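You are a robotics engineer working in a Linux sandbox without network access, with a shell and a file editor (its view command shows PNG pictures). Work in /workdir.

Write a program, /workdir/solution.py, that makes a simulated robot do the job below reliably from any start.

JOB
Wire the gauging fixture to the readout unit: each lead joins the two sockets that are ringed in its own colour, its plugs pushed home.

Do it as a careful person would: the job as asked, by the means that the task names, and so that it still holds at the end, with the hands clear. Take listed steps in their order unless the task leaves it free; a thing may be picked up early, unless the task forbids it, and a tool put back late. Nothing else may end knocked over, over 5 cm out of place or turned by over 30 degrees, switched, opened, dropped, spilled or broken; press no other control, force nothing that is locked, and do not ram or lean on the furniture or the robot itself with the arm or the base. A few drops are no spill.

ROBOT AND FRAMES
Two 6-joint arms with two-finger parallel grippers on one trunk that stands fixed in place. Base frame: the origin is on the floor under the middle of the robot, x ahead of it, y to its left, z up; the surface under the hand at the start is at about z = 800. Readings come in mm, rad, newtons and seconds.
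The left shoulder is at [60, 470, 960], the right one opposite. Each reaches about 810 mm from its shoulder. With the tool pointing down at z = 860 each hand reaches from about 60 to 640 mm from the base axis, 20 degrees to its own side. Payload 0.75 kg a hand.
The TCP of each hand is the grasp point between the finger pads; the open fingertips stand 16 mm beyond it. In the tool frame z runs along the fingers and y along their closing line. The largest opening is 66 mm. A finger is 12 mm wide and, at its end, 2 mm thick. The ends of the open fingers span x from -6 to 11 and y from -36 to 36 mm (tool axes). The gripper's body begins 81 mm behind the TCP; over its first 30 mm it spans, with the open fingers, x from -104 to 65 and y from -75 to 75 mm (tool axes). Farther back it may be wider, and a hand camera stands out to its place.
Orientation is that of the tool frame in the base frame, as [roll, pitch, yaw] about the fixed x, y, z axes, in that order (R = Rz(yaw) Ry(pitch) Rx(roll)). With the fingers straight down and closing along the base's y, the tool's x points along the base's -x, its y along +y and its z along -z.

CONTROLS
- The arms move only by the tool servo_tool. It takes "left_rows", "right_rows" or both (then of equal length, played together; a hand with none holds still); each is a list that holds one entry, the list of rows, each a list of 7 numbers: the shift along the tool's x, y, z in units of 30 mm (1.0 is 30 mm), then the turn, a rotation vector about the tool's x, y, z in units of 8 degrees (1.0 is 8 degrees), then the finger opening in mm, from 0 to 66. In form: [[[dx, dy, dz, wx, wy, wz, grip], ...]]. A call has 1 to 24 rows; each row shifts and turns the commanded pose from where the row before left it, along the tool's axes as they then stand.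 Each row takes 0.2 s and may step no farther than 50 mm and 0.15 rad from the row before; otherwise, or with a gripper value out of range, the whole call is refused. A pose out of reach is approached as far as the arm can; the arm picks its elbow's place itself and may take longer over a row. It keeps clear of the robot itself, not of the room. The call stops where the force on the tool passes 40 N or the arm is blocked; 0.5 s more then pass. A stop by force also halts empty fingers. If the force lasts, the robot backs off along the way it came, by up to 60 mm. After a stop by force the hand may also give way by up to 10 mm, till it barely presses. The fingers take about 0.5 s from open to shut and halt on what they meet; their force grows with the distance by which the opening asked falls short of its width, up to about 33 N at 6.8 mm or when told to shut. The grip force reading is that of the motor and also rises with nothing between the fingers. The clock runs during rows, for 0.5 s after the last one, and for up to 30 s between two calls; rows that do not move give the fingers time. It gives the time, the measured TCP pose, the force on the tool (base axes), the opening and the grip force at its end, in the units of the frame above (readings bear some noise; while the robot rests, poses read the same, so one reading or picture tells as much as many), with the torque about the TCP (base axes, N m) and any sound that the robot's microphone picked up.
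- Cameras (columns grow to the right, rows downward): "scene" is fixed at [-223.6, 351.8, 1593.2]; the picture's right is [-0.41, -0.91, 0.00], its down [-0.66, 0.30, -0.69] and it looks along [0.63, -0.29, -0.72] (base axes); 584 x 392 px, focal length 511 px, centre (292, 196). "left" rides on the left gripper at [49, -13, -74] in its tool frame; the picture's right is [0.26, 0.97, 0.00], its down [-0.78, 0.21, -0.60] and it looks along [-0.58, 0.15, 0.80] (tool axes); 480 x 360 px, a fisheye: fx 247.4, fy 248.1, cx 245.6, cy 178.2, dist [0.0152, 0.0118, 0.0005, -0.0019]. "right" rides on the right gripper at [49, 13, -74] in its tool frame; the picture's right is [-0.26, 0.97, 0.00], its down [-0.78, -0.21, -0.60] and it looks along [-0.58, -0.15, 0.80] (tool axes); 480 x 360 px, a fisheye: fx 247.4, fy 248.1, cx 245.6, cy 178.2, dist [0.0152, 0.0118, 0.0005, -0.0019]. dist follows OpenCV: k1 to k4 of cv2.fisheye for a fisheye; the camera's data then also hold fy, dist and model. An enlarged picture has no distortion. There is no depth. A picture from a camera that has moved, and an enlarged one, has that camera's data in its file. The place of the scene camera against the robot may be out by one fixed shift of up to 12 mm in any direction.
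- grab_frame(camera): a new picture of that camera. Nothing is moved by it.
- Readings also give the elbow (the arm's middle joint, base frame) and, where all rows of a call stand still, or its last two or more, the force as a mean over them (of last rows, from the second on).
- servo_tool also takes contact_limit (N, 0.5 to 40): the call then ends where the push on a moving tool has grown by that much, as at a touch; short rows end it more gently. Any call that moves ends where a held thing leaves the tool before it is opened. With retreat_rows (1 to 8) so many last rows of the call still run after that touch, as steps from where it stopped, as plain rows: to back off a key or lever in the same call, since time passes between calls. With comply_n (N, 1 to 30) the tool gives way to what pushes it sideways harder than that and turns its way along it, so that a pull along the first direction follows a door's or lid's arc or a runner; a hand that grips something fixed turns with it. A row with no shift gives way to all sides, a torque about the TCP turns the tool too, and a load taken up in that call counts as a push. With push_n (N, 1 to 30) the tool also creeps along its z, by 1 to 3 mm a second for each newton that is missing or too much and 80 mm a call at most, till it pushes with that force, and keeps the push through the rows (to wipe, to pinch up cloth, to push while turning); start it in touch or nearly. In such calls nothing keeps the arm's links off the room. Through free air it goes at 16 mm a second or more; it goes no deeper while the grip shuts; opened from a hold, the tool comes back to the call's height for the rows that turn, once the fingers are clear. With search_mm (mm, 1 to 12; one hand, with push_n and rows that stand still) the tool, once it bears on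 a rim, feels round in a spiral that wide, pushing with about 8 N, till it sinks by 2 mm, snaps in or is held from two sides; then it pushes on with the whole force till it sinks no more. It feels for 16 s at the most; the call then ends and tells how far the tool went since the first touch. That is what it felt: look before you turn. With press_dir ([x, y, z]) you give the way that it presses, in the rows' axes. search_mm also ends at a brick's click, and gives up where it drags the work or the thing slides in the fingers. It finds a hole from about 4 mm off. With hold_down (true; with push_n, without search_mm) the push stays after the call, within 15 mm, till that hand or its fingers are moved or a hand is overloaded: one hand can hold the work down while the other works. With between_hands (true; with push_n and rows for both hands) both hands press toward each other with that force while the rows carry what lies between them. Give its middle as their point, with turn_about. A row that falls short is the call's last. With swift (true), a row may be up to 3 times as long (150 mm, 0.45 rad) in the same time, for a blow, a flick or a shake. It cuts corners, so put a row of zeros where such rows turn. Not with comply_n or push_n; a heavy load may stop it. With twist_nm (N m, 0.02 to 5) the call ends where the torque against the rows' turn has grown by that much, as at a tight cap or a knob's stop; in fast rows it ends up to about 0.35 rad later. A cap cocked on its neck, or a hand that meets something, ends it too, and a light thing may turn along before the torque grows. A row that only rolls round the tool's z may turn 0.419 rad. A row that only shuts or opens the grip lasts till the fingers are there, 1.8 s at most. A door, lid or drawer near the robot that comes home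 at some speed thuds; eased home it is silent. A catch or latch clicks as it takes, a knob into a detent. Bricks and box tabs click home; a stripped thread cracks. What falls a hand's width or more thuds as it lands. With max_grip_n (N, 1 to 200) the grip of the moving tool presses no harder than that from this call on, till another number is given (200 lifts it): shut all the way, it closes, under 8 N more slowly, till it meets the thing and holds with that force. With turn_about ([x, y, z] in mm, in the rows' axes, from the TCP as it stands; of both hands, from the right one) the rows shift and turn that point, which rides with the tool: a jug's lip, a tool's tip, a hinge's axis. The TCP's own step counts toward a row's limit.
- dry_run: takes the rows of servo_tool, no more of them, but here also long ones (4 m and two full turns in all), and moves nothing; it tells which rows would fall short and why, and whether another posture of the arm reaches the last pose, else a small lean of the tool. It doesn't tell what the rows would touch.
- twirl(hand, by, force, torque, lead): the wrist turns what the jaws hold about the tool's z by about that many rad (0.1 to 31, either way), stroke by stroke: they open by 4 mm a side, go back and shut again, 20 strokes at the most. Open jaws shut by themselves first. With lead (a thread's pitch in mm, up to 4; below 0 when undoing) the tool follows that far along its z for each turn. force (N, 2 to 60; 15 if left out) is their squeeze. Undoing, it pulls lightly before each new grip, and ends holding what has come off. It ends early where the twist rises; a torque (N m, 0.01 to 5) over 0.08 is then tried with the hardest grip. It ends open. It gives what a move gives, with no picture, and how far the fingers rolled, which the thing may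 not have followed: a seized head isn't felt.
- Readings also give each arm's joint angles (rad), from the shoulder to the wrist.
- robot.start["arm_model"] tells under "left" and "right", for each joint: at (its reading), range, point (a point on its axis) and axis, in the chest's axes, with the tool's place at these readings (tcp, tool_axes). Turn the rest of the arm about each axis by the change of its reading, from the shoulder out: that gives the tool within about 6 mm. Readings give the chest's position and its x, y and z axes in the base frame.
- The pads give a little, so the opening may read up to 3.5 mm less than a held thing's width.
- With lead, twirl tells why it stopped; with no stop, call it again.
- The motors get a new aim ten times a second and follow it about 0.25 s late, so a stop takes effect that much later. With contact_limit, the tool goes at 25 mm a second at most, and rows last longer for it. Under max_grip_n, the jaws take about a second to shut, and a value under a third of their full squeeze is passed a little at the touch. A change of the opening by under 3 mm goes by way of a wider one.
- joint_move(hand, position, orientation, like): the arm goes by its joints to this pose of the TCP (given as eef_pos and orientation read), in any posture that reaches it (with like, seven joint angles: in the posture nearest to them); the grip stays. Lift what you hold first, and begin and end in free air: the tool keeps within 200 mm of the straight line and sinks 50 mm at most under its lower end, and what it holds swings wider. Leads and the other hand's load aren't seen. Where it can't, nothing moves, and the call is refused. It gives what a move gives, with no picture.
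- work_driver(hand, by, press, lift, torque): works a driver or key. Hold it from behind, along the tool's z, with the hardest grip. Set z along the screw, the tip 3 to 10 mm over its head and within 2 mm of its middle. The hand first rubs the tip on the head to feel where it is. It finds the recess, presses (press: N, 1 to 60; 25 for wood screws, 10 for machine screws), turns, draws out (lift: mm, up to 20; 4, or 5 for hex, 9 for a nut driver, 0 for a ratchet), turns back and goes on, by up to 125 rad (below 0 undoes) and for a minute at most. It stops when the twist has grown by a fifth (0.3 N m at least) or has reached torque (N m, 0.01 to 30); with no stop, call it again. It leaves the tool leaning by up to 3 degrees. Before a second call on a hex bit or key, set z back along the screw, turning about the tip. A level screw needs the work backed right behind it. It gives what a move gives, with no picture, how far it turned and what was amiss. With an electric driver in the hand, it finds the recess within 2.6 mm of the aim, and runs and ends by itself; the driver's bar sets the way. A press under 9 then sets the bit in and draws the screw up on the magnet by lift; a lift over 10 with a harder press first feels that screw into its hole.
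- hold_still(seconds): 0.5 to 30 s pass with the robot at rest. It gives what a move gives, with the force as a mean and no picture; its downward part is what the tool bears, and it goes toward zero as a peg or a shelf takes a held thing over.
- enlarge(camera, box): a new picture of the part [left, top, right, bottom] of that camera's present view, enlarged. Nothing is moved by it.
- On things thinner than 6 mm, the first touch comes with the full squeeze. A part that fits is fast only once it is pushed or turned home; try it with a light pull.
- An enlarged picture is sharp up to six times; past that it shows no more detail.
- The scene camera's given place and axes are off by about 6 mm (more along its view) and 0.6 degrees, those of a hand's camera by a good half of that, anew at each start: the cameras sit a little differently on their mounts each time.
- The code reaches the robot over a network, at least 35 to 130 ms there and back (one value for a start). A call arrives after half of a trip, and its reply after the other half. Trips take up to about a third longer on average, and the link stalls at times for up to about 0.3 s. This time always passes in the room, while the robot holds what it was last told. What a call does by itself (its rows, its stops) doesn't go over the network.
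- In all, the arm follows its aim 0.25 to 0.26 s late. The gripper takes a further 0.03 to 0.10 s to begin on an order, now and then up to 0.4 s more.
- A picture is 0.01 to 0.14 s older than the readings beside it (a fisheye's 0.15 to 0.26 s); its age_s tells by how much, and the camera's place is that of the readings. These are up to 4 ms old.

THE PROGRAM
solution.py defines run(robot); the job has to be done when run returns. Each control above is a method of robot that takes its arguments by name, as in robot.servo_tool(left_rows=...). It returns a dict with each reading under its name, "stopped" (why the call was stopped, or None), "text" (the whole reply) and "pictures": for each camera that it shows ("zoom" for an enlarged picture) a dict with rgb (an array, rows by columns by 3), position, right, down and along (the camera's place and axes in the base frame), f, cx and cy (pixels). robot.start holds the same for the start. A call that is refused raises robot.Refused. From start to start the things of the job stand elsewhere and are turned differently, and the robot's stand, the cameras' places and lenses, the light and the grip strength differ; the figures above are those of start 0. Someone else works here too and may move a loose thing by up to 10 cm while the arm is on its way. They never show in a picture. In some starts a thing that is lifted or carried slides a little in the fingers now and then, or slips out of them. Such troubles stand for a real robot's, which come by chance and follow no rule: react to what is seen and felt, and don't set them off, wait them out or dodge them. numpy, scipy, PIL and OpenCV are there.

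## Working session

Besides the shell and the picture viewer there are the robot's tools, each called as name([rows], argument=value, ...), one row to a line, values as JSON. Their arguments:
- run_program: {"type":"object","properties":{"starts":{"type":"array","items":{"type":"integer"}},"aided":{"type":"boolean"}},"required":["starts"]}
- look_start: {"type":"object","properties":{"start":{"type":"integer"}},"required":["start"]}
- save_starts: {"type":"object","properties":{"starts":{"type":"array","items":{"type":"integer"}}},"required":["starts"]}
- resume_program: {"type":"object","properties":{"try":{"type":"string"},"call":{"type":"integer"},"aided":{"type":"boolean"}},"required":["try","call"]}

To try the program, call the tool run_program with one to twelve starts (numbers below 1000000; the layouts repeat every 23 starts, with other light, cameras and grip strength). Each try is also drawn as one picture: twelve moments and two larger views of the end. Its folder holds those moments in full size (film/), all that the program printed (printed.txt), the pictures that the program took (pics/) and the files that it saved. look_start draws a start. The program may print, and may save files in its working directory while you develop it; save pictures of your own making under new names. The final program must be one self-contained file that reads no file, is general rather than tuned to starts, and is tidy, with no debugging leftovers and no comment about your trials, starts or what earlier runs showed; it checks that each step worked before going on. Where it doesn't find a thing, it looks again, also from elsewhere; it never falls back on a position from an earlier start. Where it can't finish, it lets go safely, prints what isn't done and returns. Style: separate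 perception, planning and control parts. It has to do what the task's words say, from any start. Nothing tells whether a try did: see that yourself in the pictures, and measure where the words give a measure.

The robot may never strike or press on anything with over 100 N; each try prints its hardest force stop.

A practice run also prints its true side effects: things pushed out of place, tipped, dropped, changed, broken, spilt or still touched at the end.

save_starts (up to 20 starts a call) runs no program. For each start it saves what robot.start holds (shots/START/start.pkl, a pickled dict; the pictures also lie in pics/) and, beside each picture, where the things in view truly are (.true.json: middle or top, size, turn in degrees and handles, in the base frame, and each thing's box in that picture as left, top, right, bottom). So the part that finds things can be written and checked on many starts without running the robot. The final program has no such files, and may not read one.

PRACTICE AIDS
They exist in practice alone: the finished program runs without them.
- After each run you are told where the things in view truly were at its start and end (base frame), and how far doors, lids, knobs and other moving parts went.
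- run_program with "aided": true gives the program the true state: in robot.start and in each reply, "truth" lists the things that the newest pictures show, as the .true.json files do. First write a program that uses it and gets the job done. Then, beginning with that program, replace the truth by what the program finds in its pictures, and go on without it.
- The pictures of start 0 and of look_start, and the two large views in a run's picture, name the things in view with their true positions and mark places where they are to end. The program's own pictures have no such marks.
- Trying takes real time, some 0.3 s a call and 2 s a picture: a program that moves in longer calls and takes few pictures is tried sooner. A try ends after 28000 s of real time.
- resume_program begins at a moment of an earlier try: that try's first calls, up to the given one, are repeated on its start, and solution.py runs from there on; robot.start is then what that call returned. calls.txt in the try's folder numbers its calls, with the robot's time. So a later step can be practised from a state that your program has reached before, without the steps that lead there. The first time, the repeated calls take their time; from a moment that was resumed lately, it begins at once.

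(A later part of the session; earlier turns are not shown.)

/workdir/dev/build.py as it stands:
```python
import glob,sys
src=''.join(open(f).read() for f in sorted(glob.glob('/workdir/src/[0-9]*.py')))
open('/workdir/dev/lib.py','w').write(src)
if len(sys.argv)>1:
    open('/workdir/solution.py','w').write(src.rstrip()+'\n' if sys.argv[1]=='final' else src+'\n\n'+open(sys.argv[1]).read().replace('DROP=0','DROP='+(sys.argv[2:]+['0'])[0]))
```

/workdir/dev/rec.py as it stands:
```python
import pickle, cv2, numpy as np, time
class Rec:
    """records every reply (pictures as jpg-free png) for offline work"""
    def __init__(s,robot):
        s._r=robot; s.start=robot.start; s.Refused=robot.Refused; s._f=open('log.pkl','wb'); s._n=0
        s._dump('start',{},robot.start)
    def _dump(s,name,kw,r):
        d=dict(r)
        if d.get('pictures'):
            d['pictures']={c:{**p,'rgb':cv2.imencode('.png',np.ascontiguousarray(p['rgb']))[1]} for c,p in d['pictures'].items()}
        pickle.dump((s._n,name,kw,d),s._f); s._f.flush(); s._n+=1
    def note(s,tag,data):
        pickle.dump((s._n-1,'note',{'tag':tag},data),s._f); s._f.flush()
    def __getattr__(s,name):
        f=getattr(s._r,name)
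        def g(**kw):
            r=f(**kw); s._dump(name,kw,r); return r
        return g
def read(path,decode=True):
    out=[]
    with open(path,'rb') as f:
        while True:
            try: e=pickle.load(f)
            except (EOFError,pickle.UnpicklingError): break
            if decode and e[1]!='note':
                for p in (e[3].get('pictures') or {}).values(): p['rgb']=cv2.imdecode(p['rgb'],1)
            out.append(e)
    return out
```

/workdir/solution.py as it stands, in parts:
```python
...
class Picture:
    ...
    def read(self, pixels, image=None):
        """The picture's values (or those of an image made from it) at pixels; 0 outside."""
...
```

```bash
cd /workdir && cat src/40_planning.py
```

```text
# ======================================================================================
# Planning
# ======================================================================================

OWN_HAND = {"fixture": "left", "readout": "right"}
HOVER, SEATED, STEEP = 45.0, 2.0, np.radians(88)
MAX_OPENING, RELEASE = 66.0, 22.0
INSPECTION_VIEWS = {"readout": ((0, 72), (25, 55), (-25, 55)), "fixture": ((0, 35), (-30, 35), (30, 35))}


def between(start, goal, step, turn_step):
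    """Evenly spaced poses on the straight way to a goal, which is the last of them."""
    shift, turn = goal[:3, 3] - start[:3, 3], rotvec(goal[:3, :3] @ start[:3, :3].T)
    count = max(1, int(np.ceil(max(norm(shift) / step, norm(turn) / turn_step))))
    return [frame(rot(turn * share) @ start[:3, :3], start[:3, 3] + shift * share)
            for share in np.arange(1, count + 1) / count]


def subdivide(chain, start, goal, step, turn_step):
    """Joint angles on the way to a goal, such that the tool's steps stay within the limits."""
    count = 1
    while True:
        path = np.linspace(start, goal, count + 1)
        poses = [chain.pose(q) for q in path]
        steps = [inverse(a) @ b for a, b in zip(poses, poses[1:])]
        excess = max(max(norm(s[:3, 3]) / step, norm(rotvec(s[:3, :3])) / turn_step) for s in steps)
        if excess <= 1:
            return path[1:]
        count = int(np.ceil(count * excess))


def distance_to(points, boxes):
    """The least distance of points from boxes, below zero inside of one."""
    least = np.inf
    for local, low, high in boxes:
        outside = np.abs(apply(local, points) - (low + high) / 2) - (high - low) / 2
        least = min(least, (norm(np.maximum(outside, 0)) + np.minimum(outside.max(1), 0)).min())
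    return least


def hand_axes(axis, up, lean):
    """The tool's axes for holding a plug from the side `up`, leaning back over its cable."""
    up = unit(up - (up @ axis) * axis)
    x, z = axis * np.cos(lean) + up * np.sin(lean), axis * np.sin(lean) - up * np.cos(lean)
    return np.array([x, np.cross(z, x), z]).T


def grasp_pose(plug, lean, roll, opening, table_z):
    """The tool's pose with the fingertips beside the plug's barrel, just over the table."""
    axis = unit(plug.axis * [1, 1, 0])
    axes = hand_axes(axis, rot(axis * roll) @ UP, lean)
    tips = np.concatenate([finger_corners(opening, side)[0] for side in (-1, 1)]) @ axes.T
    up = rot(axis * roll) @ UP
    position = plug.at(GRIP_AT) - tips.mean(0) - 3.0 * up
    return frame(axes, position + up * max(table_z + 1.0 - (position + tips)[:, 2].min(), 0) / up[2])


def plugging_pose(held, inward, socket, up, gap):
    """The tool's pose that has the held plug's face `gap` before the socket, the hand toward `up`."""
    axes = hand_axes(inward, up, 0) @ hand_axes(held.axis, -UP, 0).T
    return frame(axes, socket - gap * inward - axes @ held.face)


def stand_off(held):
    """The gap before a socket at which the camera sees its ring well."""
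    return max(30.0, 46 + (CAMERA_PLACE - held.face) @ held.axis)


def viewing_pose(target, heading, elevation, distance, roll):
    """The tool's pose that has the camera look at a target from that side, past the fingertips."""
    back = level(heading) * np.cos(elevation) + UP * np.sin(elevation)
    top = rot(back * roll) @ np.cross(back, level(heading + np.pi / 2))
    axes = hand_axes(top, back, VIEW_ANGLE)
    return frame(axes, target + distance * back - axes @ CAMERA_PLACE)


@dataclass
class Grasp:
    hand: str
    pose: np.ndarray
    opening: float

    @property
    def hover(self):
        """The pose from which the camera sees the whole plug, beyond the fingertips."""
        return self.pose @ frame(np.eye(3), [-13, 0, -58])

    @property
    def poses(self):
        """The poses before, at and after the grasp."""
        return [self.hover, self.pose, shifted(self.pose, HOVER * UP)]


class Planner:
    """Chooses postures and routes that are in easy reach and keep the hand clear of things."""

    LOW = np.array([-0.6, -1.2, 0.5, -2.8, 0.3, -2.85])
    HIGH = np.array([1.9, 1.1, 2.8, 2.8, 1.95, 2.85])
    PARKED = np.array([-0.1, -0.3, 1.8, 0.0, 1.6, 0.0])

    def __init__(self, calibration):
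        self.calibration = calibration
        self.plugged = set()

    def boxes(self):
        """The obstacles: for each the transform into its frame and its two corners."""
        for kind in self.calibration.first_seen:
            device = self.calibration.device(kind)
            local = inverse(frame(rot(UP * device.yaw), device.middle))
            for low, high in DEVICE_BOXES[kind]:
                yield local, np.array(low), np.array(high)
            for colour in device.colours:
                if (kind, colour) in self.plugged:
                    ends = apply(local, [device.socket(colour), device.socket(colour) - 55 * device.inward])
                    yield local, ends.min(0) - PLUG_RADIUS, ends.max(0) + PLUG_RADIUS

    def arches(self):
        """Boxes like the obstacles', round the space that the cables of seated plugs arch through."""
        for kind, colour in self.plugged:
            readout = self.calibration.device("readout")
            foot = readout.socket(colour) - 90 * readout.inward + 25 * UP
            if kind == "readout":
                yield np.eye(4), foot - [30, 45, 200], foot + [50, 45, 0]
            else:
                line = np.linspace(self.calibration.device(kind).socket(colour) + 70 * UP, foot, 5)
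                for ends in zip(line, line[1:]):
                    yield np.eye(4), np.min(ends, 0) - [30, 0, 200], np.max(ends, 0) + [20, 0, 0]

    def clearance(self, poses, opening, cables=False):
        """The least distance between the hand and the obstacles, with or without the cables."""
        points = np.concatenate([apply(pose, hand_points(opening)) for pose in poses])
        return distance_to(points, [*self.boxes(), *(self.arches() if cables else ())])

    def room(self, poses, opening):
        """The least distance between the hand and anything that it should not brush in passing."""
        return min(self.clearance(poses, opening, cables=True), self.height(poses, opening))

    def height(self, poses, opening):
        """The least height of the hand over the table."""
        return min(apply(pose, hand_points(opening))[:, 2].min() for pose in poses) - self.calibration.table_z

    def posture(self, hand, pose):
        """The joint angles for a pose, or None where they leave the comfortable range."""
        joints = self.calibration.posture(hand, pose)
        return joints if joints is not None and np.all((joints > self.LOW) & (joints < self.HIGH)) else None

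    def route(self, hand, start, goal, opening, margin):
        """Joint angles that lead up as far as needed, across and down to the goal's angles."""
        calibration = self.calibration
        ends = [calibration.tool_pose(hand, q) for q in (start, goal)]
        low, high = calibration.chains[hand].range + [[0.12], [-0.12]]
        for height in min(end[2, 3] for end in ends) + np.arange(0, 260, 20):
            tops = [shifted(end, UP * max(height - end[2, 3], 0)) for end in ends]
            rise, fall = (np.clip(calibration.path_through(hand, q, between(end, top, 30, 1)), low, high)
                          for q, end, top in zip((start, goal), ends, tops))
            count = int(max(norm(tops[1] - tops[0])[:3].max() / 30, np.abs(fall[-1] - rise[-1]).max() / 0.12)) + 1
            across = np.linspace(rise[-1], fall[-1], count + 1)
            poses = [calibration.tool_pose(hand, q) for q in across]
            if self.room(poses, opening) >= margin:
                break
        return [*rise[:-1], *across, *fall[-2::-1], goal]

    def calibration_views(self, hand, start, device, count):
        """Postures that show the device's rings with the wrist turned in many ways."""
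        elevations = (35, 50) if device.kind == "readout" else (50, 70, 85)
        headings = np.arange(140, 221, 20) if device.kind == "readout" else np.arange(0, 360, 30)
        views = []
        for heading, elevation, roll in np.radians(grid(headings, elevations, np.arange(0, 360, 30))):
            pose = viewing_pose(device.middle, heading + device.yaw, elevation, 210, roll)
            if abs(pose[:3, 1] @ device.row) > 0.6 and self.height([pose], 66) > 60:
                joints = self.posture(hand, pose)
                if joints is not None and self.clearance([pose], 66) > 45:
                    views.append(joints)
        chosen = [start]
        while views and len(chosen) <= count:
            spread = norm((np.array(views)[:, None] - chosen) * [2, 2, 2, 1, 2, 0.7]).min(1)
            chosen.append(views.pop(spread.argmax()))
        tour = [chosen.pop(0)]
        while chosen:
            tour.append(chosen.pop(np.abs(np.array(chosen) - tour[-1]).max(1).argmin()))
        return tour[1:]

    def view(self, hand, target, headings, elevation, distance):
        """The first posture that looks at a target from one of the headings with room to spare."""
        for lift, heading, roll in itertools.product((0, 25, 50, 75, 100), headings, (0, np.pi)):
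            pose = viewing_pose(target, heading, elevation, distance + lift, roll)
            if self.room([pose], MAX_OPENING) > 15:
                joints = self.posture(hand, pose)
                if joints is not None:
                    return joints
        return None

    def grasps(self, hand, plug, usual):
        """The ways to pick up a lying plug, the most suitable first."""
        ways = []
        for lean, roll, opening in grid([30, 22, 14, 6, 38, -10], np.arange(-24, 25, 6), sorted({usual, min(usual, 17.0)})):
            pose = grasp_pose(plug, np.radians(lean), np.radians(roll), opening, self.calibration.table_z)
            grasp = Grasp(hand, pose, opening)
            clearance = self.clearance(grasp.poses, opening)
            cost = abs(lean - 28) / 10 + (roll / 10) ** 2 + abs(usual - opening) / 4 + max(6 - clearance, 0)
            if clearance > 1:
                ways.append((cost, grasp))
        for _, grasp in sorted(ways, key=lambda way: way[0]):
            if all(self.posture(hand, pose) is not None for pose in grasp.poses):
                yield grasp

    def plugging_side(self, hand, held, kind):
        """The best side of the socket for the hand to be on, or None if none will do."""
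        if not self.calibration.has_sighted(hand, kind):
            return None
        device = self.calibration.device(kind)
        if kind == "readout":
            turns = np.radians([0, 15, -15, 30, -30])
            sides = [rot(device.inward * turn) @ UP for turn in turns]
        else:
            turns = np.radians(np.arange(0, 180, 12))
            sides = level(device.yaw + np.sign(self.calibration.chains[hand].shoulder[1]) * (np.pi / 2 + turns))
            turns = turns - np.radians(24)
        best, least = None, np.inf
        for turn, side in zip(turns, sides):
            poses = [plugging_pose(held, device.inward, device.socket(held.colour), side, gap)
                     for gap in (0, stand_off(held))]
            clearance = min(self.clearance(poses[:1], RELEASE), self.height(poses[:1], RELEASE))
            postures = [self.posture(hand, pose) for pose in poses] if clearance > 3 else [None]
            if all(joints is not None for joints in postures):
                wrist = postures[0][3:5]
                cost = abs(turn) + 4 * max(0.6 - wrist[1], 0) + max(abs(wrist[0]) - 1.6, 0) + max(8 - clearance, 0) / 8
                if cost < least:
                    best, least = side, cost
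        return best

    def grasp_for(self, plug, kind, others, usual):
        """The best grasp on a lying plug, if any, and whether it can go straight into the device."""
        fallback, opening = None, self.opening_for(plug, others, usual)
        for hand in sorted(HANDS, key=lambda hand: hand != OWN_HAND[kind]):
            for grasp in itertools.islice(self.grasps(hand, plug, opening), 12):
                if self.plugging_side(hand, plug.moved(inverse(grasp.pose)), kind) is not None:
                    return grasp, True
                fallback = fallback or grasp
        return fallback, False

    def socketed_grasp(self, plug, kind, first_hand):
        """A grasp on a plug that stands in a socket, and the plug in the tool frame."""
        model = Plug(plug.colour, np.array([0, 0, TABLE_Z + PLUG_RADIUS]), level(0))
        for hand, lean in itertools.product((first_hand, other_of(HANDS, first_hand)), (30, 14)):
            held = model.moved(inverse(grasp_pose(model, np.radians(lean), 0, RELEASE, TABLE_Z)))
            side = self.plugging_side(hand, held, kind)
            if side is not None:
                return Grasp(hand, plugging_pose(held, plug.axis, plug.face, side, 0), RELEASE), held
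        return None, None

    def reaching(self, hand, place, roll):
        """A posture that has the hand reach out to a place with the last joint at `roll`, if any."""
        toward_shoulder = unit((self.calibration.chains[hand].shoulder - place) * [1, 1, 0])
        for pitch in np.radians([30, 50, 70, 85]):
            joints = self.posture(hand, frame(hand_axes(toward_shoulder, UP, -pitch), place))
            if joints is not None:
                return np.r_[joints[:5], roll]
        return None

    def hoist(self, hand, start, kind):
        """Postures that raise a lead by one plug till it hangs free, and lay the other plug down for a device."""
        home, outward = self.home_of_plugs(kind)
        for short in range(0, 400, 30):
            postures = [self.reaching(hand, home - (short + back) * outward + (LEAD_LENGTH + rise) * UP, start[5])
                        for back, rise in ((0, 25), (20, -60), (200, -220))]
            if all(joints is not None for joints in postures):
                return postures
        return []

    def view_down(self, place, headings=()):
        """A hand and its posture that look down on a place, the nearer hand first."""
        for hand in sorted(HANDS, key=lambda hand: norm(self.calibration.chains[hand].shoulder - place)):
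            joints = self.view(hand, place, [*headings, *np.radians([90, -90, 180])], STEEP, 170)
            if joints is not None:
                return hand, joints
        return None, None

    def home_of_plugs(self, kind):
        """Where, and pointing which way, a plug lies handy for the device."""
        device = self.calibration.device(kind)
        outward = device.row * (1 if kind == "fixture" else -1)
        place = device.middle + 100 * outward - (120 if kind == "fixture" else 85) * level(device.yaw)
        return np.r_[place[:2], self.calibration.table_z + PLUG_RADIUS], outward

    def search_views(self, kind):
        """Hands and postures that look down all along the bench, at the likeliest places first."""
        home, outward = self.home_of_plugs(kind)
        heading = np.arctan2(-outward[1], -outward[0])
        steps = grid([0], np.arange(-540, 200, 90)).tolist() + grid([120], np.arange(-470, 200, 130)).tolist()
        steps.sort(key=lambda step: abs(step[1] + 10) + 2 * step[0])
        for hand in sorted(HANDS, key=lambda hand: hand != OWN_HAND[kind]):
            for ahead, along in list(steps):
                place = home + [ahead, 0, 0] + along * outward
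                joints = self.view(hand, place, [heading, np.pi], STEEP, 170)
                if joints is not None:
                    steps.remove([ahead, along])
                    yield hand, joints

    def is_loose(self, plug, eye):
        """Tells a plug on the bench from one in a socket and from the look of a device."""
        middle = plug.at(GRIP_AT)
        for kind, colour in self.plugged:
            device = self.calibration.device(kind)
            socketed = device.socket(colour) + GRIP_AT * device.inward
            if colour == plug.colour and norm(np.cross(socketed - eye, unit(middle - eye))) < 20:
                return False
        return distance_to(np.linspace(middle, eye, 40), self.boxes()) > 0

    def opening_for(self, plug, others, usual):
        """An opening that lets the fingers pass between a plug and its neighbours."""
        own = plug.at(np.arange(-30, 0, 4))
        gaps = [norm(own[:, None] - other.at(np.arange(-30, 4, 4))).min() for other in others]
        return float(np.clip(round(min([gap for gap in gaps if gap > 8], default=99) - 2), 16, usual))

    def resting_poses(self, hand, start, held, kind, others):
        """Poses of the tool that lay a held plug down where it is easy to take up for the device."""
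        home, outward = self.home_of_plugs(kind)
        places = grid([0, -50, 50, *range(-100, -400, -50)], [0, -25, 25], np.radians([0, 45, -45, 90, -90]))
        for (cables, margin), (along, ahead, turn) in itertools.product(((True, 15), (False, 15)), places):
            plug = Plug(held.colour, home + along * outward + [ahead, 0, 0], rot(turn * UP) @ outward)
            pose = plugging_pose(held, plug.axis, plug.face, UP, 0)
            pose = shifted(pose, UP * max(2 - self.height([pose], RELEASE), 2))
            if any(norm(other.face - plug.face) < 30 for other in others):
                continue
            joints = self.posture(hand, pose) if self.clearance([pose], RELEASE, cables) > margin else None
            if joints is not None and abs(joints[5] - start[5]) < 2.5 and self.grasp_for(plug, kind, others, 21.0)[1]:
                yield pose
```

```bash
cd /workdir && cat src/50_control.py && cat dev/trace.py
```

```text
# ======================================================================================
# Control
# ======================================================================================

class Setback(Exception):
    """A step did not work."""


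class Arm:
    """Moves one soft arm accurately and takes pictures with its camera.

    A joint comes to rest short of its command: it sags under weight and sticks by friction.
    Each command therefore leads by the expected lag, and by the spring of any force to exert.
    """

    ROW_SHIFT, ROW_TURN, ROW_COUNT = 30.0, np.radians(8), 24
    STIFFNESS = np.array([105, 215, 200, 48, 80, 10]) * 1e3
    FRICTION = np.array([3.5, 4.5, 7.5, 2.5, 1.5, 4.0]) * 1e-3
    FRICTION_PER_SAG = np.array([0, 0.46, 0, 0, 0, 0])
    ELBOW_WEIGHT, WRIST_WEIGHT, HAND_WEIGHT = 6.0, 2.8, 3.3
    FINE_JOINTS = ([3, 4], [2, 3, 4], [0, 3, 4], [0, 2, 3, 4], [0, 1, 2, 3, 4, 5])

    def __init__(self, rig, hand):
        self.rig, self.hand, self.chain = rig, hand, rig.calibration.chains[hand]
        self.opening = min(self.width, MAX_OPENING)
        self.held, self.taken_from = None, None   # a plug in the tool frame; the pose that gripped it
        self.bias, self.spring = np.zeros(6), np.zeros(6)
        self.command, self.command_known = self.joints + self.lag(self.joints, 0), False

    @property
    def width(self):
        return self.rig.reply[self.hand + "_width"]

    @property
    def joints(self):
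        rough = np.array(self.rig.reply[self.hand + "_joint angles"])[Chain.JOINTS]
        return self.chain.solve(read_pose(self.rig.reply, self.hand), rough)[0]

    @property
    def pose(self):
        return self.rig.calibration.tool_pose(self.hand, self.joints)

    def lag(self, joints, ways):
        """How far the command must lead joints that arrive going these ways (-1, 0 or 1)."""
        pose, axes, points = self.chain.links(joints)
        weights = ((self.ELBOW_WEIGHT, points[2], 2), (self.WRIST_WEIGHT, points[4], 3),
                   (self.HAND_WEIGHT, pose[:3, 3], 5))
        sag = sum(weight * np.cross(axes, place - points)[:, 2] * (np.arange(6) < bearers)
                  for weight, place, bearers in weights) / self.STIFFNESS
        return sag + self.bias + ways * (self.FRICTION + self.FRICTION_PER_SAG * np.abs(sag))

    def play(self, commands, step=45.0, rest=2, **options):
        """Commands a series of joint angles; tells why it was stopped, if it was."""
        path = [self.command]
        for command in commands:
            path += list(subdivide(self.chain, path[-1], command, step, 0.14))
        path += [path[-1]] * rest
        poses = [self.chain.pose(q) for q in path]
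        steps = [inverse(a) @ b for a, b in zip(poses, poses[1:])]
        rows = [[*(s[:3, 3] / self.ROW_SHIFT), *(rotvec(s[:3, :3]) / self.ROW_TURN), self.opening]
                for s in steps]
        for first in range(0, len(rows), self.ROW_COUNT):
            part = np.array(rows[first:first + self.ROW_COUNT])
            stopped = self.rig.call("servo_tool", **{self.hand + "_rows": [part.tolist()]}, **options)
            if stopped:
                self.command, self.command_known = self.joints + self.lag(self.joints, 0), False
                self.spring = np.zeros(6)
                return stopped
            self.command = path[first + len(part)]
        return None

    def follow(self, path, step=45.0, force=None, **options):
        """Follows a path of joint angles, freely or exerting a force on what the tool touches."""
        before = last = self.joints
        lead, ways, commands = self.command - self.spring - before, np.zeros(6), []
        self.spring = np.zeros(6)
        if force is not None:
            self.spring = self.chain.jacobian(path[-1])[1][:3].T @ force / self.STIFFNESS
        for joints in path:
            moves = np.abs(joints - last) > 1e-3
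            ways, last = np.where(moves, np.sign(joints - last), ways), np.where(moves, joints, last)
            commands.append(joints + np.where(ways, self.lag(joints, ways), lead) + self.spring)
        stopped = self.play(commands, step, **options)
        if not stopped and force is None:
            trust = np.clip(np.abs(path[-1] - before) / 0.01, 0, 1) * 0.5
            self.bias = np.clip(self.bias + trust * np.clip(path[-1] - self.joints, -0.012, 0.012), -0.04, 0.04)
        return stopped

    def through(self, poses, step=25.0, **options):
        return self.follow(self.rig.calibration.path_through(self.hand, self.joints, poses), step, **options)

    def glide(self, goal, step=25.0, **options):
        """Goes along a straight line."""
        return self.through(between(self.pose, goal, 20.0, 0.1), step, **options)

    def anchor(self):
        """Makes the robot's command the same as the one reckoned with here, in free air."""
        if not self.command_known:
            pose = self.chain.pose(self.command)
            self.command_known = not self.rig.call(
                "joint_move", hand=self.hand, position=pose[:3, 3].tolist(),
                orientation=Rotation.from_matrix(pose[:3, :3]).as_euler("xyz").tolist(),
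                like=np.insert(self.command, 2, 0).tolist())

    def travel(self, goal, opening=None, step=45.0, margin=25.0):
        """Goes round the obstacles to the given joint angles."""
        if goal is None:
            raise Setback("a place is out of reach")
        self.opening = self.opening if opening is None else opening
        room = max(self.opening, round(self.width))
        stopped = self.follow(self.rig.planner.route(self.hand, self.joints, goal, room, margin), step)
        if stopped:
            raise Setback(f"a move was stopped: {stopped}")
        self.command_known &= norm(self.chain.pose(goal)[:3, 3] - self.chain.pose(self.joints)[:3, 3]) < 8
        self.anchor()

    def settle(self, goal, point, weights, tolerance=1.0, tries=4, force=None):
        """Brings a point of the tool to its goal, with the joints that stick least.

        `weights` is a matrix that scales the point's error by how much each direction matters.
        """
        for attempt in range(tries + 1):
            pose, jacobian = self.pose, self.chain.jacobian(self.joints)[1]
            error = np.r_[weights @ (apply(goal, point) - apply(pose, point)),
                          20 * rotvec(goal[:3, :3] @ pose[:3, :3].T)]
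            if norm(error) <= tolerance or attempt == tries:
                return norm(error)
            lever = np.cross(jacobian[3:].T, pose[:3, :3] @ point).T
            slopes = np.vstack([weights @ (jacobian[:3] + lever), 20 * jacobian[3:]])
            for free in self.FINE_JOINTS:
                change = np.zeros(6)
                change[free] = np.linalg.lstsq(slopes[:, free], error, rcond=None)[0]
                if norm(slopes @ change - error) < 0.7 * tolerance:
                    break
            if self.follow([self.joints + change], force=force, rest=1):
                return np.inf

    def grip(self, opening):
        self.opening = float(opening)
        return self.play([], rest=3)

    def look(self, at=None, radius=None):
        """The camera's whole view, or an enlarged one of the surroundings of a point."""
        calibration = self.rig.calibration
        if at is None:
            reply = self.rig.robot.grab_frame(camera=self.hand)
        else:
            lens = Picture(self.rig.robot.start["pictures"][self.hand],
                           calibration.camera_pose(self.hand, self.joints))
            reply = self.rig.robot.enlarge(camera=self.hand, box=lens.box_around(at, radius))
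        shot = next(iter(reply["pictures"].values()))
        tool = stated_pose(shot) @ inverse(calibration.stated_mounts[self.hand])
        joints = self.chain.solve(tool, self.joints)[0]
        picture = Picture(shot, calibration.camera_pose(self.hand, joints), self.hand, joints)
        picture.hide_fingers(calibration.tool_pose(self.hand, joints), self.width)
        return picture

    def close_on(self, grasp):
        """Brings the open fingers to a grasp and shuts them on the plug there."""
        self.opening = grasp.opening
        stopped = self.glide(grasp.pose, rest=1)
        if stopped or self.settle(grasp.pose, FINGERTIP, np.diag([0.4, 0.4, 1]), tries=2) > 3:
            raise Setback("the fingers did not get beside the plug")
        self.grip(0)
        self.taken_from = grasp.pose
        if not self.holds_plug:
            raise Setback(f"the fingers closed to {self.width:.1f} mm, which is not a plug")

    def take(self, grasp, plug):
        """Goes down from over a plug, grips and lifts it."""
        self.opening = grasp.opening
        if self.glide(shifted(grasp.pose, 12 * UP), rest=1):
            raise Setback("something is in the way of the fingers")
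        self.close_on(grasp)
        self.held = plug.moved(inverse(self.pose))
        if self.glide(shifted(self.pose, HOVER * UP - 25 * plug.axis), rest=0) or not self.holds_plug:
            raise Setback("the plug slipped out as it was lifted")

    @property
    def holds_plug(self):
        return self.opening == 0 and 9.5 < self.width < 2 * PLUG_RADIUS + 0.3

    def let_go(self):
        """Opens the fingers and draws them back along their length."""
        self.held = None
        if self.opening < RELEASE and self.width < RELEASE - 3:
            self.grip(RELEASE)
        way = unit(UP * 0.3 - self.pose[:3, 2])
        self.glide(shifted(self.pose, 40 * way), rest=0)


class Insertion:
    """Brings a held plug's pin into a socket by touch, and pushes the plug home."""

    FEEL_FORCE, PUSH_FORCES = 7.0, (11.0, 12.0, 13.0, 15.0, 18.0, 21.0)

    def __init__(self, arm, socket, inward, side):
        self.arm, self.held, self.socket, self.inward, self.side = arm, arm.held, socket, inward, side

    def pose(self, gap):
        return plugging_pose(self.held, self.inward, self.socket, self.side, gap)

    @property
    def gap(self):
        return (self.socket - apply(self.arm.pose, self.held.face)) @ self.inward

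    def press(self, start, force):
        """Pushes on by a short step, in line with the pose `start`; tells how far the plug went."""
        before, depth = self.gap, (self.arm.pose - start)[:3, 3] @ self.inward
        self.arm.glide(shifted(start, (depth + 2) * self.inward), 5, force=force * self.inward, rest=1)
        return before - self.gap

    def enter(self):
        """Sets the pin on the socket and feels round in small circles till it gives way to a push."""
        arm, pin, force = self.arm, self.held.at(PIN_LENGTH), self.FEEL_FORCE * self.inward
        sideways = np.eye(3) - np.outer(self.inward, self.inward)
        if arm.glide(self.pose(PIN_LENGTH + 3.5)) or self.gap > PIN_LENGTH + 10:
            return False
        arm.settle(self.pose(PIN_LENGTH + 2.5), pin, 0.3 * np.eye(3) + 0.7 * sideways, tries=2)
        touching, aim = self.pose(PIN_LENGTH), np.zeros(3)
        for radius, promising_depth in ((0, 1.5), (0, 1.0), (2.0, 0.0), (3.2, -2.0)):
            turns = np.arange(9 if radius else 0) * np.pi / 4
            circle = [aim + radius * rot(turn * self.inward) @ self.side for turn in turns]
            if arm.through([shifted(touching, shift) for shift in circle + [aim]], 5, force=force, rest=1):
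                return False
            aim += 0.5 * sideways @ (apply(touching, pin) - apply(arm.pose, pin))
            if self.gap < PIN_LENGTH - promising_depth:
                if self.press(arm.pose, self.PUSH_FORCES[0]) > 1.3 or self.gap < PIN_LENGTH - 4.5:
                    return True
        return False

    def push(self):
        """Pushes ever harder till the plug has snapped in and goes no farther; tells whether it has."""
        arm, start = self.arm, self.arm.pose
        for force in self.PUSH_FORCES[1:]:
            halted = self.press(start, force) < 0.7
            if halted and arm.rig.heard("snap") or norm(np.cross((arm.pose - start)[:3, 3], self.inward)) > 3:
                break
        arm.glide(arm.pose, force=np.zeros(3), rest=1)
        return arm.rig.heard("snap") and not arm.rig.heard("pop")

    def withdraw(self):
        self.arm.glide(shifted(self.arm.pose, -22 * self.inward), 6, force=np.zeros(3), rest=0)


class Rig:
    """The robot with its latest readings, its calibration, its planner and its arms."""

    def __init__(self, robot):
        self.robot, self.reply, self.sounds = robot, robot.start, ""
        self.calibration = Calibration(robot.start)
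        self.planner = Planner(self.calibration)
        self.arms = {hand: Arm(self, hand) for hand in HANDS}

    def call(self, control, **arguments):
        """Uses one of the robot's controls; tells why it was stopped or refused, if it was."""
        try:
            self.reply = getattr(self.robot, control)(**arguments)
        except self.robot.Refused as refusal:
            return f"refused ({refusal})"
        self.sounds += str(self.reply.get("heard", ""))
        return self.reply["stopped"] or ("out of reach" if "out of reach" in self.reply["text"] else None)

    def heard(self, sound):
        return sound in self.sounds

    def park(self, hand):
        arm = self.arms[hand]
        if np.abs(arm.joints - Planner.PARKED).max() > 0.15:
            arm.travel(Planner.PARKED, margin=60)

    def arm(self, hand):
        """One arm, with the other out of its way."""
        self.park(other_of(HANDS, hand))
        return self.arms[hand]


import sys,time as _time; sys.path.insert(0,'/workdir/dev')
from rec import Rec
import pickle, traceback
np.set_printoptions(precision=1,suppress=True,linewidth=200)
LOG=open('my.txt','w'); STATE={}; CAP=2000; DROP=0
def say(*a):
    r=STATE.get('rec'); print('%3d'%(r._n-1 if r else 0),'%5.1f'%(STATE['job'].rig.reply['t'] if 'job' in STATE else 0),*a,file=LOG,flush=True)
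def show(v):
    if isinstance(v,Plug): return f"<{v.colour[0]} {v.face} h{np.degrees(np.arctan2(v.axis[1],v.axis[0])):.0f} p{np.degrees(np.arcsin(v.axis[2])):.0f} s{v.score:.2f}>"
    if isinstance(v,Grasp): return f"<G {v.hand[0]} o{v.opening:.0f} lean{np.degrees(np.arcsin(v.pose[2,0])):.0f} roll{np.degrees(np.arcsin(v.pose[2,1])):.0f}>"
    if isinstance(v,Device): return f"<{v.kind} {v.middle} {v.yaw:.3f}>"
    if isinstance(v,Insertion): return f"<I {show(v.held)} d{v.socket-STATE['job'].calibration.device('fixture' if v.inward[2]<-.5 else 'readout').socket(v.held.colour)} side{np.round(v.side,2).tolist()}>"
    if isinstance(v,(list,tuple)): return '['+' '.join(map(show,v))+']'
    if isinstance(v,(float,np.floating)): return '%.2f'%v
    if isinstance(v,(Arm,Picture,Job,Planner,Calibration)): return ''
    if isinstance(v,np.ndarray) and v.ndim>1: return ''
    return str(v)
def wrapf(owner,name,args=False,extra=None):
    f=globals()[name] if owner is None else getattr(owner,name)
    def g(*a,**k):
        try: r=f(*a,**k)
        except Setback as e: say(name,'SETBACK',e); raise
        if name=='pull_out' and r is None: return r
        say(name,*(show(x) for x in a[1:] if args),'->',show(r),extra(*a) if extra else '')
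        return r
    g.__name__=name
    if owner is None: globals()[name]=g
    else: setattr(owner,name,g)
def where(I):
    tip=apply(I.arm.pose,I.held.at(PIN_LENGTH))-I.socket
    return f"{np.array([tip@np.cross(I.inward,I.side),tip@I.side,I.gap])} {I.arm.rig.sounds} w{I.arm.width}"
_hoist=Planner.hoist
for o,n,a,e in [(Job,'survey',1,lambda s,k:show(s.calibration.device(k))+str(np.round(s.calibration.values[OWN_HAND[k]]*np.r_[[57.3]*6,1,1,1,[57.3]*3,1,1,1,[57.3]*3],1))+show(s.calibration.table_z)),(Calibration,'learn',0,None),(Job,'cross_check',1,lambda s,k:show([s.calibration.device(k) for k in OWN_HAND])+''.join(str(np.round(s.calibration.values[h][:6]*57.3,1)) for h in HANDS)),(Calibration,'fit',0,lambda s:len(s.ring_sightings)),(Job,'note_plugs',0,None),(Job,'close_in',1,None),(Job,'leads_in_the_way',1,None),(Arm,'take',0,lambda s,*a:show(s.held)+str(s.width)),
    (Arm,'settle',0,lambda s,goal,point,*a:apply(s.pose,point)-apply(goal,point)),(None,'find_held_plug',0,None),(Job,'line_up',0,None),(Insertion,'enter',0,where),(Insertion,'push',0,where),(Insertion,'press',0,lambda I,s,f:f'F{f} '+where(I)+str(np.array(I.arm.rig.reply[I.arm.hand+'_force']))),(Job,'connect',1,None),(Job,'put_down',0,None),(Job,'lay_anew',1,None),(Job,'pull_out',1,lambda s,*a:[x.width for x in s.rig.arms.values()]),(Planner,'hoist',0,lambda s,h,q,k:h+str([s.calibration.tool_pose(h,j)[:3,3] for j in _hoist(s,h,q,k)])),(Job,'inspect',1,lambda s,k:str(s.open_sockets()))]+STATE.get('more',[]):
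    wrapf(o,n,a,e)
_call=Rig.call
def call(self,control,**k):
    if self.reply['t']>CAP: raise RuntimeError('practice cap')
    if DROP and control=='servo_tool' and STATE.get('armed'):
        key=[x for x in k if x.endswith('_rows')][0]; rows=k[key][0]
        if rows[0][6]==0 and len(rows)>5:
            STATE['armed']=False; rng=STATE['rng']; cut=rng.integers(1,len(rows))
            k[key]=[rows[:cut][:18]+[[0]*6+[20]]*3+[[0]*7]*3]; _call(self,control,**k)
            say('   ! DROP at',np.array(self.reply[key[:-5]+'_eef_pos'])); return 'dropped'
    s=_call(self,control,**k)
    if s or self.reply.get('heard'): say('   !',control,s or '',self.reply.get('heard',''))
    return s
Rig.call=call
_fsp=find_socketed_plug
def find_socketed_plug(p,d,c):
    r=_fsp(p,d,c); say('   socketed',c,'gap %.1f score %.2f'%((d.socket(c)-r.face)@d.inward,r.score)); return r
_take=Arm.take
def take(self,*a):
    r=_take(self,*a); STATE['armed']=STATE['rng'].random()<DROP; return r
Arm.take=take
def run(robot):
    STATE['rng']=np.random.default_rng(int(abs(sum(robot.start['left_eef_pos'])+robot.start['pictures']['left']['rgb'].sum())))
    STATE['rec']=robot=Rec(robot); STATE['job']=job=Job(robot); t=_time.process_time()
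    try: job.run()
    except Exception: traceback.print_exc(file=LOG); print(traceback.format_exc()[-200:])
    finally:
        say('cpu',round(_time.process_time()-t)); c=job.calibration
        pickle.dump(dict(values=c.values,first={k:(d.kind,d.middle,d.yaw,d.colours) for k,d in c.first_seen.items()},plugged=job.plugged),open('cal.pkl','wb'))
```

```bash
cd /workdir && python dev/build.py dev/trace.py && python -c "import ast;ast.parse(open('solution.py').read())" && cat dev/plan.py | head -50; cat dev/sum.py
```

```text
import sys; sys.path.insert(0,'/workdir/dev')
from lib import *; import pickle,time,glob,json
np.set_printoptions(precision=2,suppress=True,linewidth=200)
OFF=[(0,0),(50,-50),(0,-50),(0,-100),(100,0),(0,-100),(0,-100),(0,-100),(0,-50),(0,-100),(50,-150),(0,-50),(50,-150),(0,-50),(50,-150),(50,-50),(100,-150),(0,-100),(50,-200),(50,-100),(0,0),(100,-100),(0,-50)]
def setup(s):
    st=pickle.load(open(f'shots/{s}/start.pkl','rb')); cal=Calibration(st); pl=Planner(cal); cal.has_sighted=lambda *a:True
    T={}
    for f in glob.glob(f'shots/{s}/pics/*.true.json'):
        for t in json.load(open(f))['things']:
            if t['name'].endswith('plug') and t['centre'][2]>800:
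                ax=level(np.radians(t['yaw']+90)); ax*=np.sign(ax[1]*(t['centre'][1]-60)); T['fixture' if t['centre'][1]>60 else 'readout',t['name'].split()[0]]=Plug(t['name'].split()[0],np.array(t['centre'])+14*ax,ax)
    dx,dy=OFF[s]
    cal.add_device(Device('fixture',np.array([429+dx,254+dy,866.]),0.,('blue','green','yellow','red')))
    cal.add_device(Device('readout',np.array([390+dx,-16+dy,829.]),0.,('green','red','blue','yellow')))
    return st,cal,pl,T
if __name__=='__main__':
  for s in range(23):
    st,cal,pl,T=setup(s); out=[]; t=time.time()
    for k in('readout','fixture'):
        h=OWN_HAND[k]; d=cal.device(k)
        out.append('V%d'%len(pl.calibration_views(h,Planner.PARKED,d,7)))
        for c in d.colours[::-1] if k=='readout' else d.colours:
            p=T.get((k,c))
            if p is None: out.append('none'); continue
            g=pl.grasp_for(p,k,list(T.values()),21)[0]; o=g.opening if g else 0
            if g is None: out.append('NOGRASP'); continue
            held=p.moved(inverse(g.pose)); side=pl.plugging_side(g.hand,held,k)
            lean=np.degrees(np.arcsin(held.axis[2])); roll=np.degrees(np.arcsin(g.pose[2,1]))
            a='X' if side is None else np.degrees(np.arcsin(side[1]) if k=='readout' else np.arctan2(side[1],side[0])).round().astype(int)
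            q=None if side is None else pl.posture(g.hand,plugging_pose(held,d.inward,d.socket(c),side,0))
            out.append(f"{g.hand[0] if g.hand!=h else ''}{lean:.0f}{'/%.0f'%roll if abs(roll)>1 else ''}{'o%d'%o if o<21 else ''}>{a}"+('' if q is None else f"({q[3]:.1f},{q[4]:.1f})"))
            pl.plugged.add((k,c))
    for k in('readout','fixture'):
        d=cal.device(k)
        out.append('i' if pl.view(OWN_HAND[k],d.middle-15*d.inward,[np.pi],np.radians(75 if k=='readout' else 35),180) is not None else 'NOINSP')
    print(s,*out,round(time.time()-t,1))
import sys,glob,re,numpy as np
for d in sorted(glob.glob(f'/workdir/runs/{sys.argv[1]}*')):
    T=open(d+'/my.txt').read().splitlines(); g=lambda k:[l for l in T if k in l]
    f=lambda k,p:np.array([float(re.search(p,l).group(1)) for l in g(k) if re.search(p,l)] or [np.nan])
    gaps=f('socketed',r'gap (\S+)'); sc=f('socketed',r'score (\S+)'); ok=sc>.4
    print(d.split('/')[-1],'t',T[-1].split()[1],'fit',f(' fit ',r'-> (\S+)').max(),'held',f('find_held',r' s(\S+)>').min(),'d',max([np.abs(np.array(re.search(r' d\[(.*?)\]',l).group(1).split(),float)).max() for l in g('line_up -> ')] or [0]),
      'snapgap',*np.percentile(f('push -> True',r'(\S+?) ?\] '),[0,100]).round(1),'insp',*(np.percentile(gaps[ok],[0,100]) if ok.any() else []),'low',sc[~ok].tolist()[:6],'looks',len(g('note_plugs')))
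    for l in T:
        if 'SETBACK' in l and 'no loose' not in l or '-> False' in l or ('   !' in l and not l.rstrip().endswith('servo_tool  snap')) or 'Error' in l: print('     ',l[:170])
```

run_program(starts=[487,510,533])

```text
start 487: the program ran to its end; ended at 1349 s after 586 calls; force stops 0; side effects: none; picture: runs/031_start487/film.png
truly, at the start (base frame, mm): green lead middle [363.0, 123.0, 802.0]; green plug middle [362.0, 372.0, 806.0], turned -1.0 degrees; green plug middle [356.0, -125.0, 806.0], turned 179.0 degrees; red lead middle [398.0, 226.0, 797.0]; red plug middle [474.0, 444.0, 807.0], turned -8.0 degrees; red plug middle [296.0, 93.0, 701.0], turned 137.0 degrees; blue lead middle [409.0, 97.0, 802.0]; blue plug middle [408.0, 342.0, 806.0], turned -6.0 degrees; blue plug middle [419.0, -147.0, 806.0], turned 177.0 degrees; yellow lead middle [403.0, 37.0, 805.0]; yellow plug middle [383.0, 269.0, 807.0], turned 15.0 degrees; yellow plug middle [364.0, -202.0, 806.0], turned 170.0 degrees; drill bush middle [434.0, -240.0, 815.0], turned -90.0 degrees; thumb nut middle [373.0, -280.0, 807.0], turned -90.0 degrees; drill bush middle [470.0, -240.0, 815.0], turned -90.0 degrees; drill bush middle [434.0, -276.0, 815.0], turned -90.0 degrees
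truly, at the end (base frame, mm): green lead middle [447.0, 86.0, 849.0]; green plug middle [528.0, 235.0, 881.0], turned 30.0 degrees; green plug middle [478.0, -75.0, 830.0], turned -91.0 degrees; red lead middle [481.0, 153.0, 853.0]; red plug middle [528.0, 314.0, 882.0], turned 14.0 degrees; red plug middle [477.0, -34.0, 830.0], turned -92.0 degrees; blue lead middle [454.0, 101.0, 854.0]; blue plug middle [528.0, 195.0, 881.0], turned -135.0 degrees; blue plug middle [478.0, 5.0, 830.0], turned -91.0 degrees; yellow lead middle [477.0, 171.0, 857.0]; yellow plug middle [528.0, 275.0, 881.0], turned 107.0 degrees; yellow plug middle [477.0, 46.0, 830.0], turned -92.0 degrees; shaft blank middle [374.0, -480.0, 819.0], turned 90.0 degrees; bush plate middle [438.0, -480.0, 806.0], turned -88.0 degrees; vee block middle [432.0, -685.0, 815.0], turned -12.0 degrees; thumb nut middle [373.0, -280.0, 807.0], turned -90.0 degrees
truly, parts that move: dial needle turns from 0 (shut) to 576 (open) degrees: -0.1 at the start, -0.1 to -0.1 on the way, -0.1 at the end; dial plunger slides from 0 (shut) to 8 (open) mm: -0 at the start, -0 to -0 on the way, -0 at the end; dial arm turns from 0 (shut) to 100 (open) degrees: -0 at the start, -0 to -0 on the way, -0 at the end; lid of the gauge case turns from 0 (shut) to 105 (open) degrees: -0 at the start, -0 to -0 on the way, -0 at the end; right bench drawer slides from 0 (shut) to 340 (open) mm: -0 at the start, -0 to -0 on the way, -0 at the end
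yellow at the fixture: the plug slipped out
yellow at the readout: the fingers did not get beside the plug
yellow at the readout: a move was stopped: out of reach
yellow at the readout: the plug cannot go in as it is held
yellow at the fixture: the plug cannot go in as it is held
All four leads are connected.

start 510: the program ran to its end; ended at 2003 s after 815 calls; force stops 0; side effects: none; picture: runs/031_start510/film.png
truly, at the start (base frame, mm): green lead middle [363.0, 123.0, 802.0]; green plug middle [362.0, 372.0, 806.0], turned -1.0 degrees; green plug middle [356.0, -125.0, 806.0], turned 179.0 degrees; red lead middle [398.0, 226.0, 797.0]; red plug middle [474.0, 444.0, 807.0], turned -8.0 degrees; red plug middle [295.0, 94.0, 701.0], turned 136.0 degrees; blue lead middle [409.0, 97.0, 802.0]; blue plug middle [408.0, 342.0, 806.0], turned -6.0 degrees; blue plug middle [419.0, -147.0, 806.0], turned 177.0 degrees; yellow lead middle [403.0, 37.0, 805.0]; yellow plug middle [383.0, 269.0, 807.0], turned 15.0 degrees; yellow plug middle [364.0, -202.0, 806.0], turned 170.0 degrees; drill bush middle [434.0, -240.0, 815.0], turned -90.0 degrees; drill bush middle [470.0, -240.0, 815.0], turned -90.0 degrees; thumb nut middle [373.0, -280.0, 807.0], turned -90.0 degrees; drill bush middle [434.0, -276.0, 815.0], turned -90.0 degrees
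truly, at the end (base frame, mm): green lead middle [454.0, 88.0, 850.0]; green plug middle [528.0, 235.0, 881.0], turned 63.0 degrees; green plug middle [478.0, -75.0, 830.0], turned -87.0 degrees; red lead middle [463.0, 119.0, 839.0]; red plug middle [579.0, 242.0, 820.0], turned 7.0 degrees; red plug middle [478.0, -35.0, 830.0], turned -90.0 degrees; blue lead middle [462.0, 122.0, 838.0]; blue plug middle [528.0, 195.0, 881.0], turned -38.0 degrees; blue plug middle [478.0, 5.0, 830.0], turned -87.0 degrees; yellow lead middle [477.0, 144.0, 845.0]; yellow plug middle [528.0, 275.0, 881.0], turned -168.0 degrees; yellow plug middle [478.0, 45.0, 830.0], turned -90.0 degrees; shaft blank middle [374.0, -480.0, 819.0], turned 90.0 degrees; bush plate middle [438.0, -480.0, 806.0], turned -89.0 degrees; dial arm middle [688.0, 316.0, 925.0], turned to -0.0 degrees (shut 0.0, open 100.0); dial plunger middle [675.0, 320.0, 874.0], slid to -0.0 (shut 0.0, open 8.0)
truly, parts that move: dial needle turns from 0 (shut) to 576 (open) degrees: -0.1 at the start, -0.1 to -0.1 on the way, -0.1 at the end; dial plunger slides from 0 (shut) to 8 (open) mm: -0 at the start, -0 to -0 on the way, -0 at the end; dial arm turns from 0 (shut) to 100 (open) degrees: -0 at the start, -0 to -0 on the way, -0 at the end; right bench drawer slides from 0 (shut) to 340 (open) mm: 0 at the start, 0 to 0 on the way, 0 at the end; lid of the gauge case turns from 0 (shut) to 105 (open) degrees: -0 at the start, -0 to -0 on the way, -0 at the end
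red at the readout: neither of its plugs was seen where the fingers can reach it
red at the fixture: the fingers did not get beside the plug
red at the fixture: neither of its plugs was seen where the fingers can reach it
red at the fixture: neither of its plugs was seen where the fingers can reach it
red at the fixture: neither of its plugs was seen where the fingers can reach it
red at the readout: neither of its plugs was seen where the fingers can reach it
ions)
  File "solution.py", line 1940, in call
    if self.reply['t']>CAP: raise RuntimeError('practice cap')
                            ^^^^^^^^^^^^^^^^^^^^^^^^^^^^^^^^^^
RuntimeError: practice cap

start 533: the program ran to its end; ended at 724 s after 326 calls; force stops 0; side effects: none; picture: runs/031_start533/film.png
truly, at the start (base frame, mm): green lead middle [363.0, 123.0, 802.0]; green plug middle [362.0, 372.0, 806.0], turned -1.0 degrees; green plug middle [356.0, -125.0, 806.0], turned 179.0 degrees; red lead middle [398.0, 226.0, 797.0]; red plug middle [474.0, 444.0, 807.0], turned -8.0 degrees; red plug middle [296.0, 93.0, 701.0], turned 136.0 degrees; blue lead middle [409.0, 97.0, 802.0]; blue plug middle [408.0, 342.0, 806.0], turned -6.0 degrees; blue plug middle [419.0, -147.0, 806.0], turned 177.0 degrees; yellow lead middle [403.0, 37.0, 805.0]; yellow plug middle [383.0, 269.0, 807.0], turned 15.0 degrees; yellow plug middle [364.0, -202.0, 806.0], turned 170.0 degrees; drill bush middle [434.0, -240.0, 815.0], turned -90.0 degrees; thumb nut middle [373.0, -280.0, 807.0], turned -90.0 degrees; drill bush middle [470.0, -240.0, 815.0], turned -90.0 degrees; drill bush middle [434.0, -276.0, 815.0], turned -90.0 degrees
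truly, at the end (base frame, mm): green lead middle [466.0, 85.0, 857.0]; green plug middle [528.0, 235.0, 881.0], turned 19.0 degrees; green plug middle [478.0, -75.0, 830.0], turned -93.0 degrees; red lead middle [455.0, 139.0, 849.0]; red plug middle [528.0, 315.0, 881.0], turned 35.0 degrees; red plug middle [478.0, -35.0, 830.0], turned -90.0 degrees; blue lead middle [459.0, 106.0, 841.0]; blue plug middle [478.0, 5.0, 830.0], turned -90.0 degrees; yellow lead middle [479.0, 135.0, 852.0]; yellow plug middle [529.0, 275.0, 881.0], turned -95.0 degrees; yellow plug middle [478.0, 45.0, 830.0], turned -89.0 degrees; shaft blank middle [374.0, -480.0, 819.0], turned 90.0 degrees; bush plate middle [438.0, -480.0, 806.0], turned -88.0 degrees; vee block middle [432.0, -685.0, 815.0], turned -12.0 degrees; thumb nut middle [373.0, -280.0, 807.0], turned -90.0 degrees; drill bush middle [434.0, -276.0, 815.0], turned -90.0 degrees
truly, parts that move: dial needle turns from 0 (shut) to 576 (open) degrees: -0.1 at the start, -0.1 to -0.1 on the way, -0.1 at the end; dial arm turns from 0 (shut) to 100 (open) degrees: -0 at the start, -0 to -0 on the way, -0 at the end; dial plunger slides from 0 (shut) to 8 (open) mm: -0 at the start, -0 to -0 on the way, -0 at the end; right bench drawer slides from 0 (shut) to 340 (open) mm: 0 at the start, 0 to 0 on the way, 0 at the end
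All four leads are connected.
```

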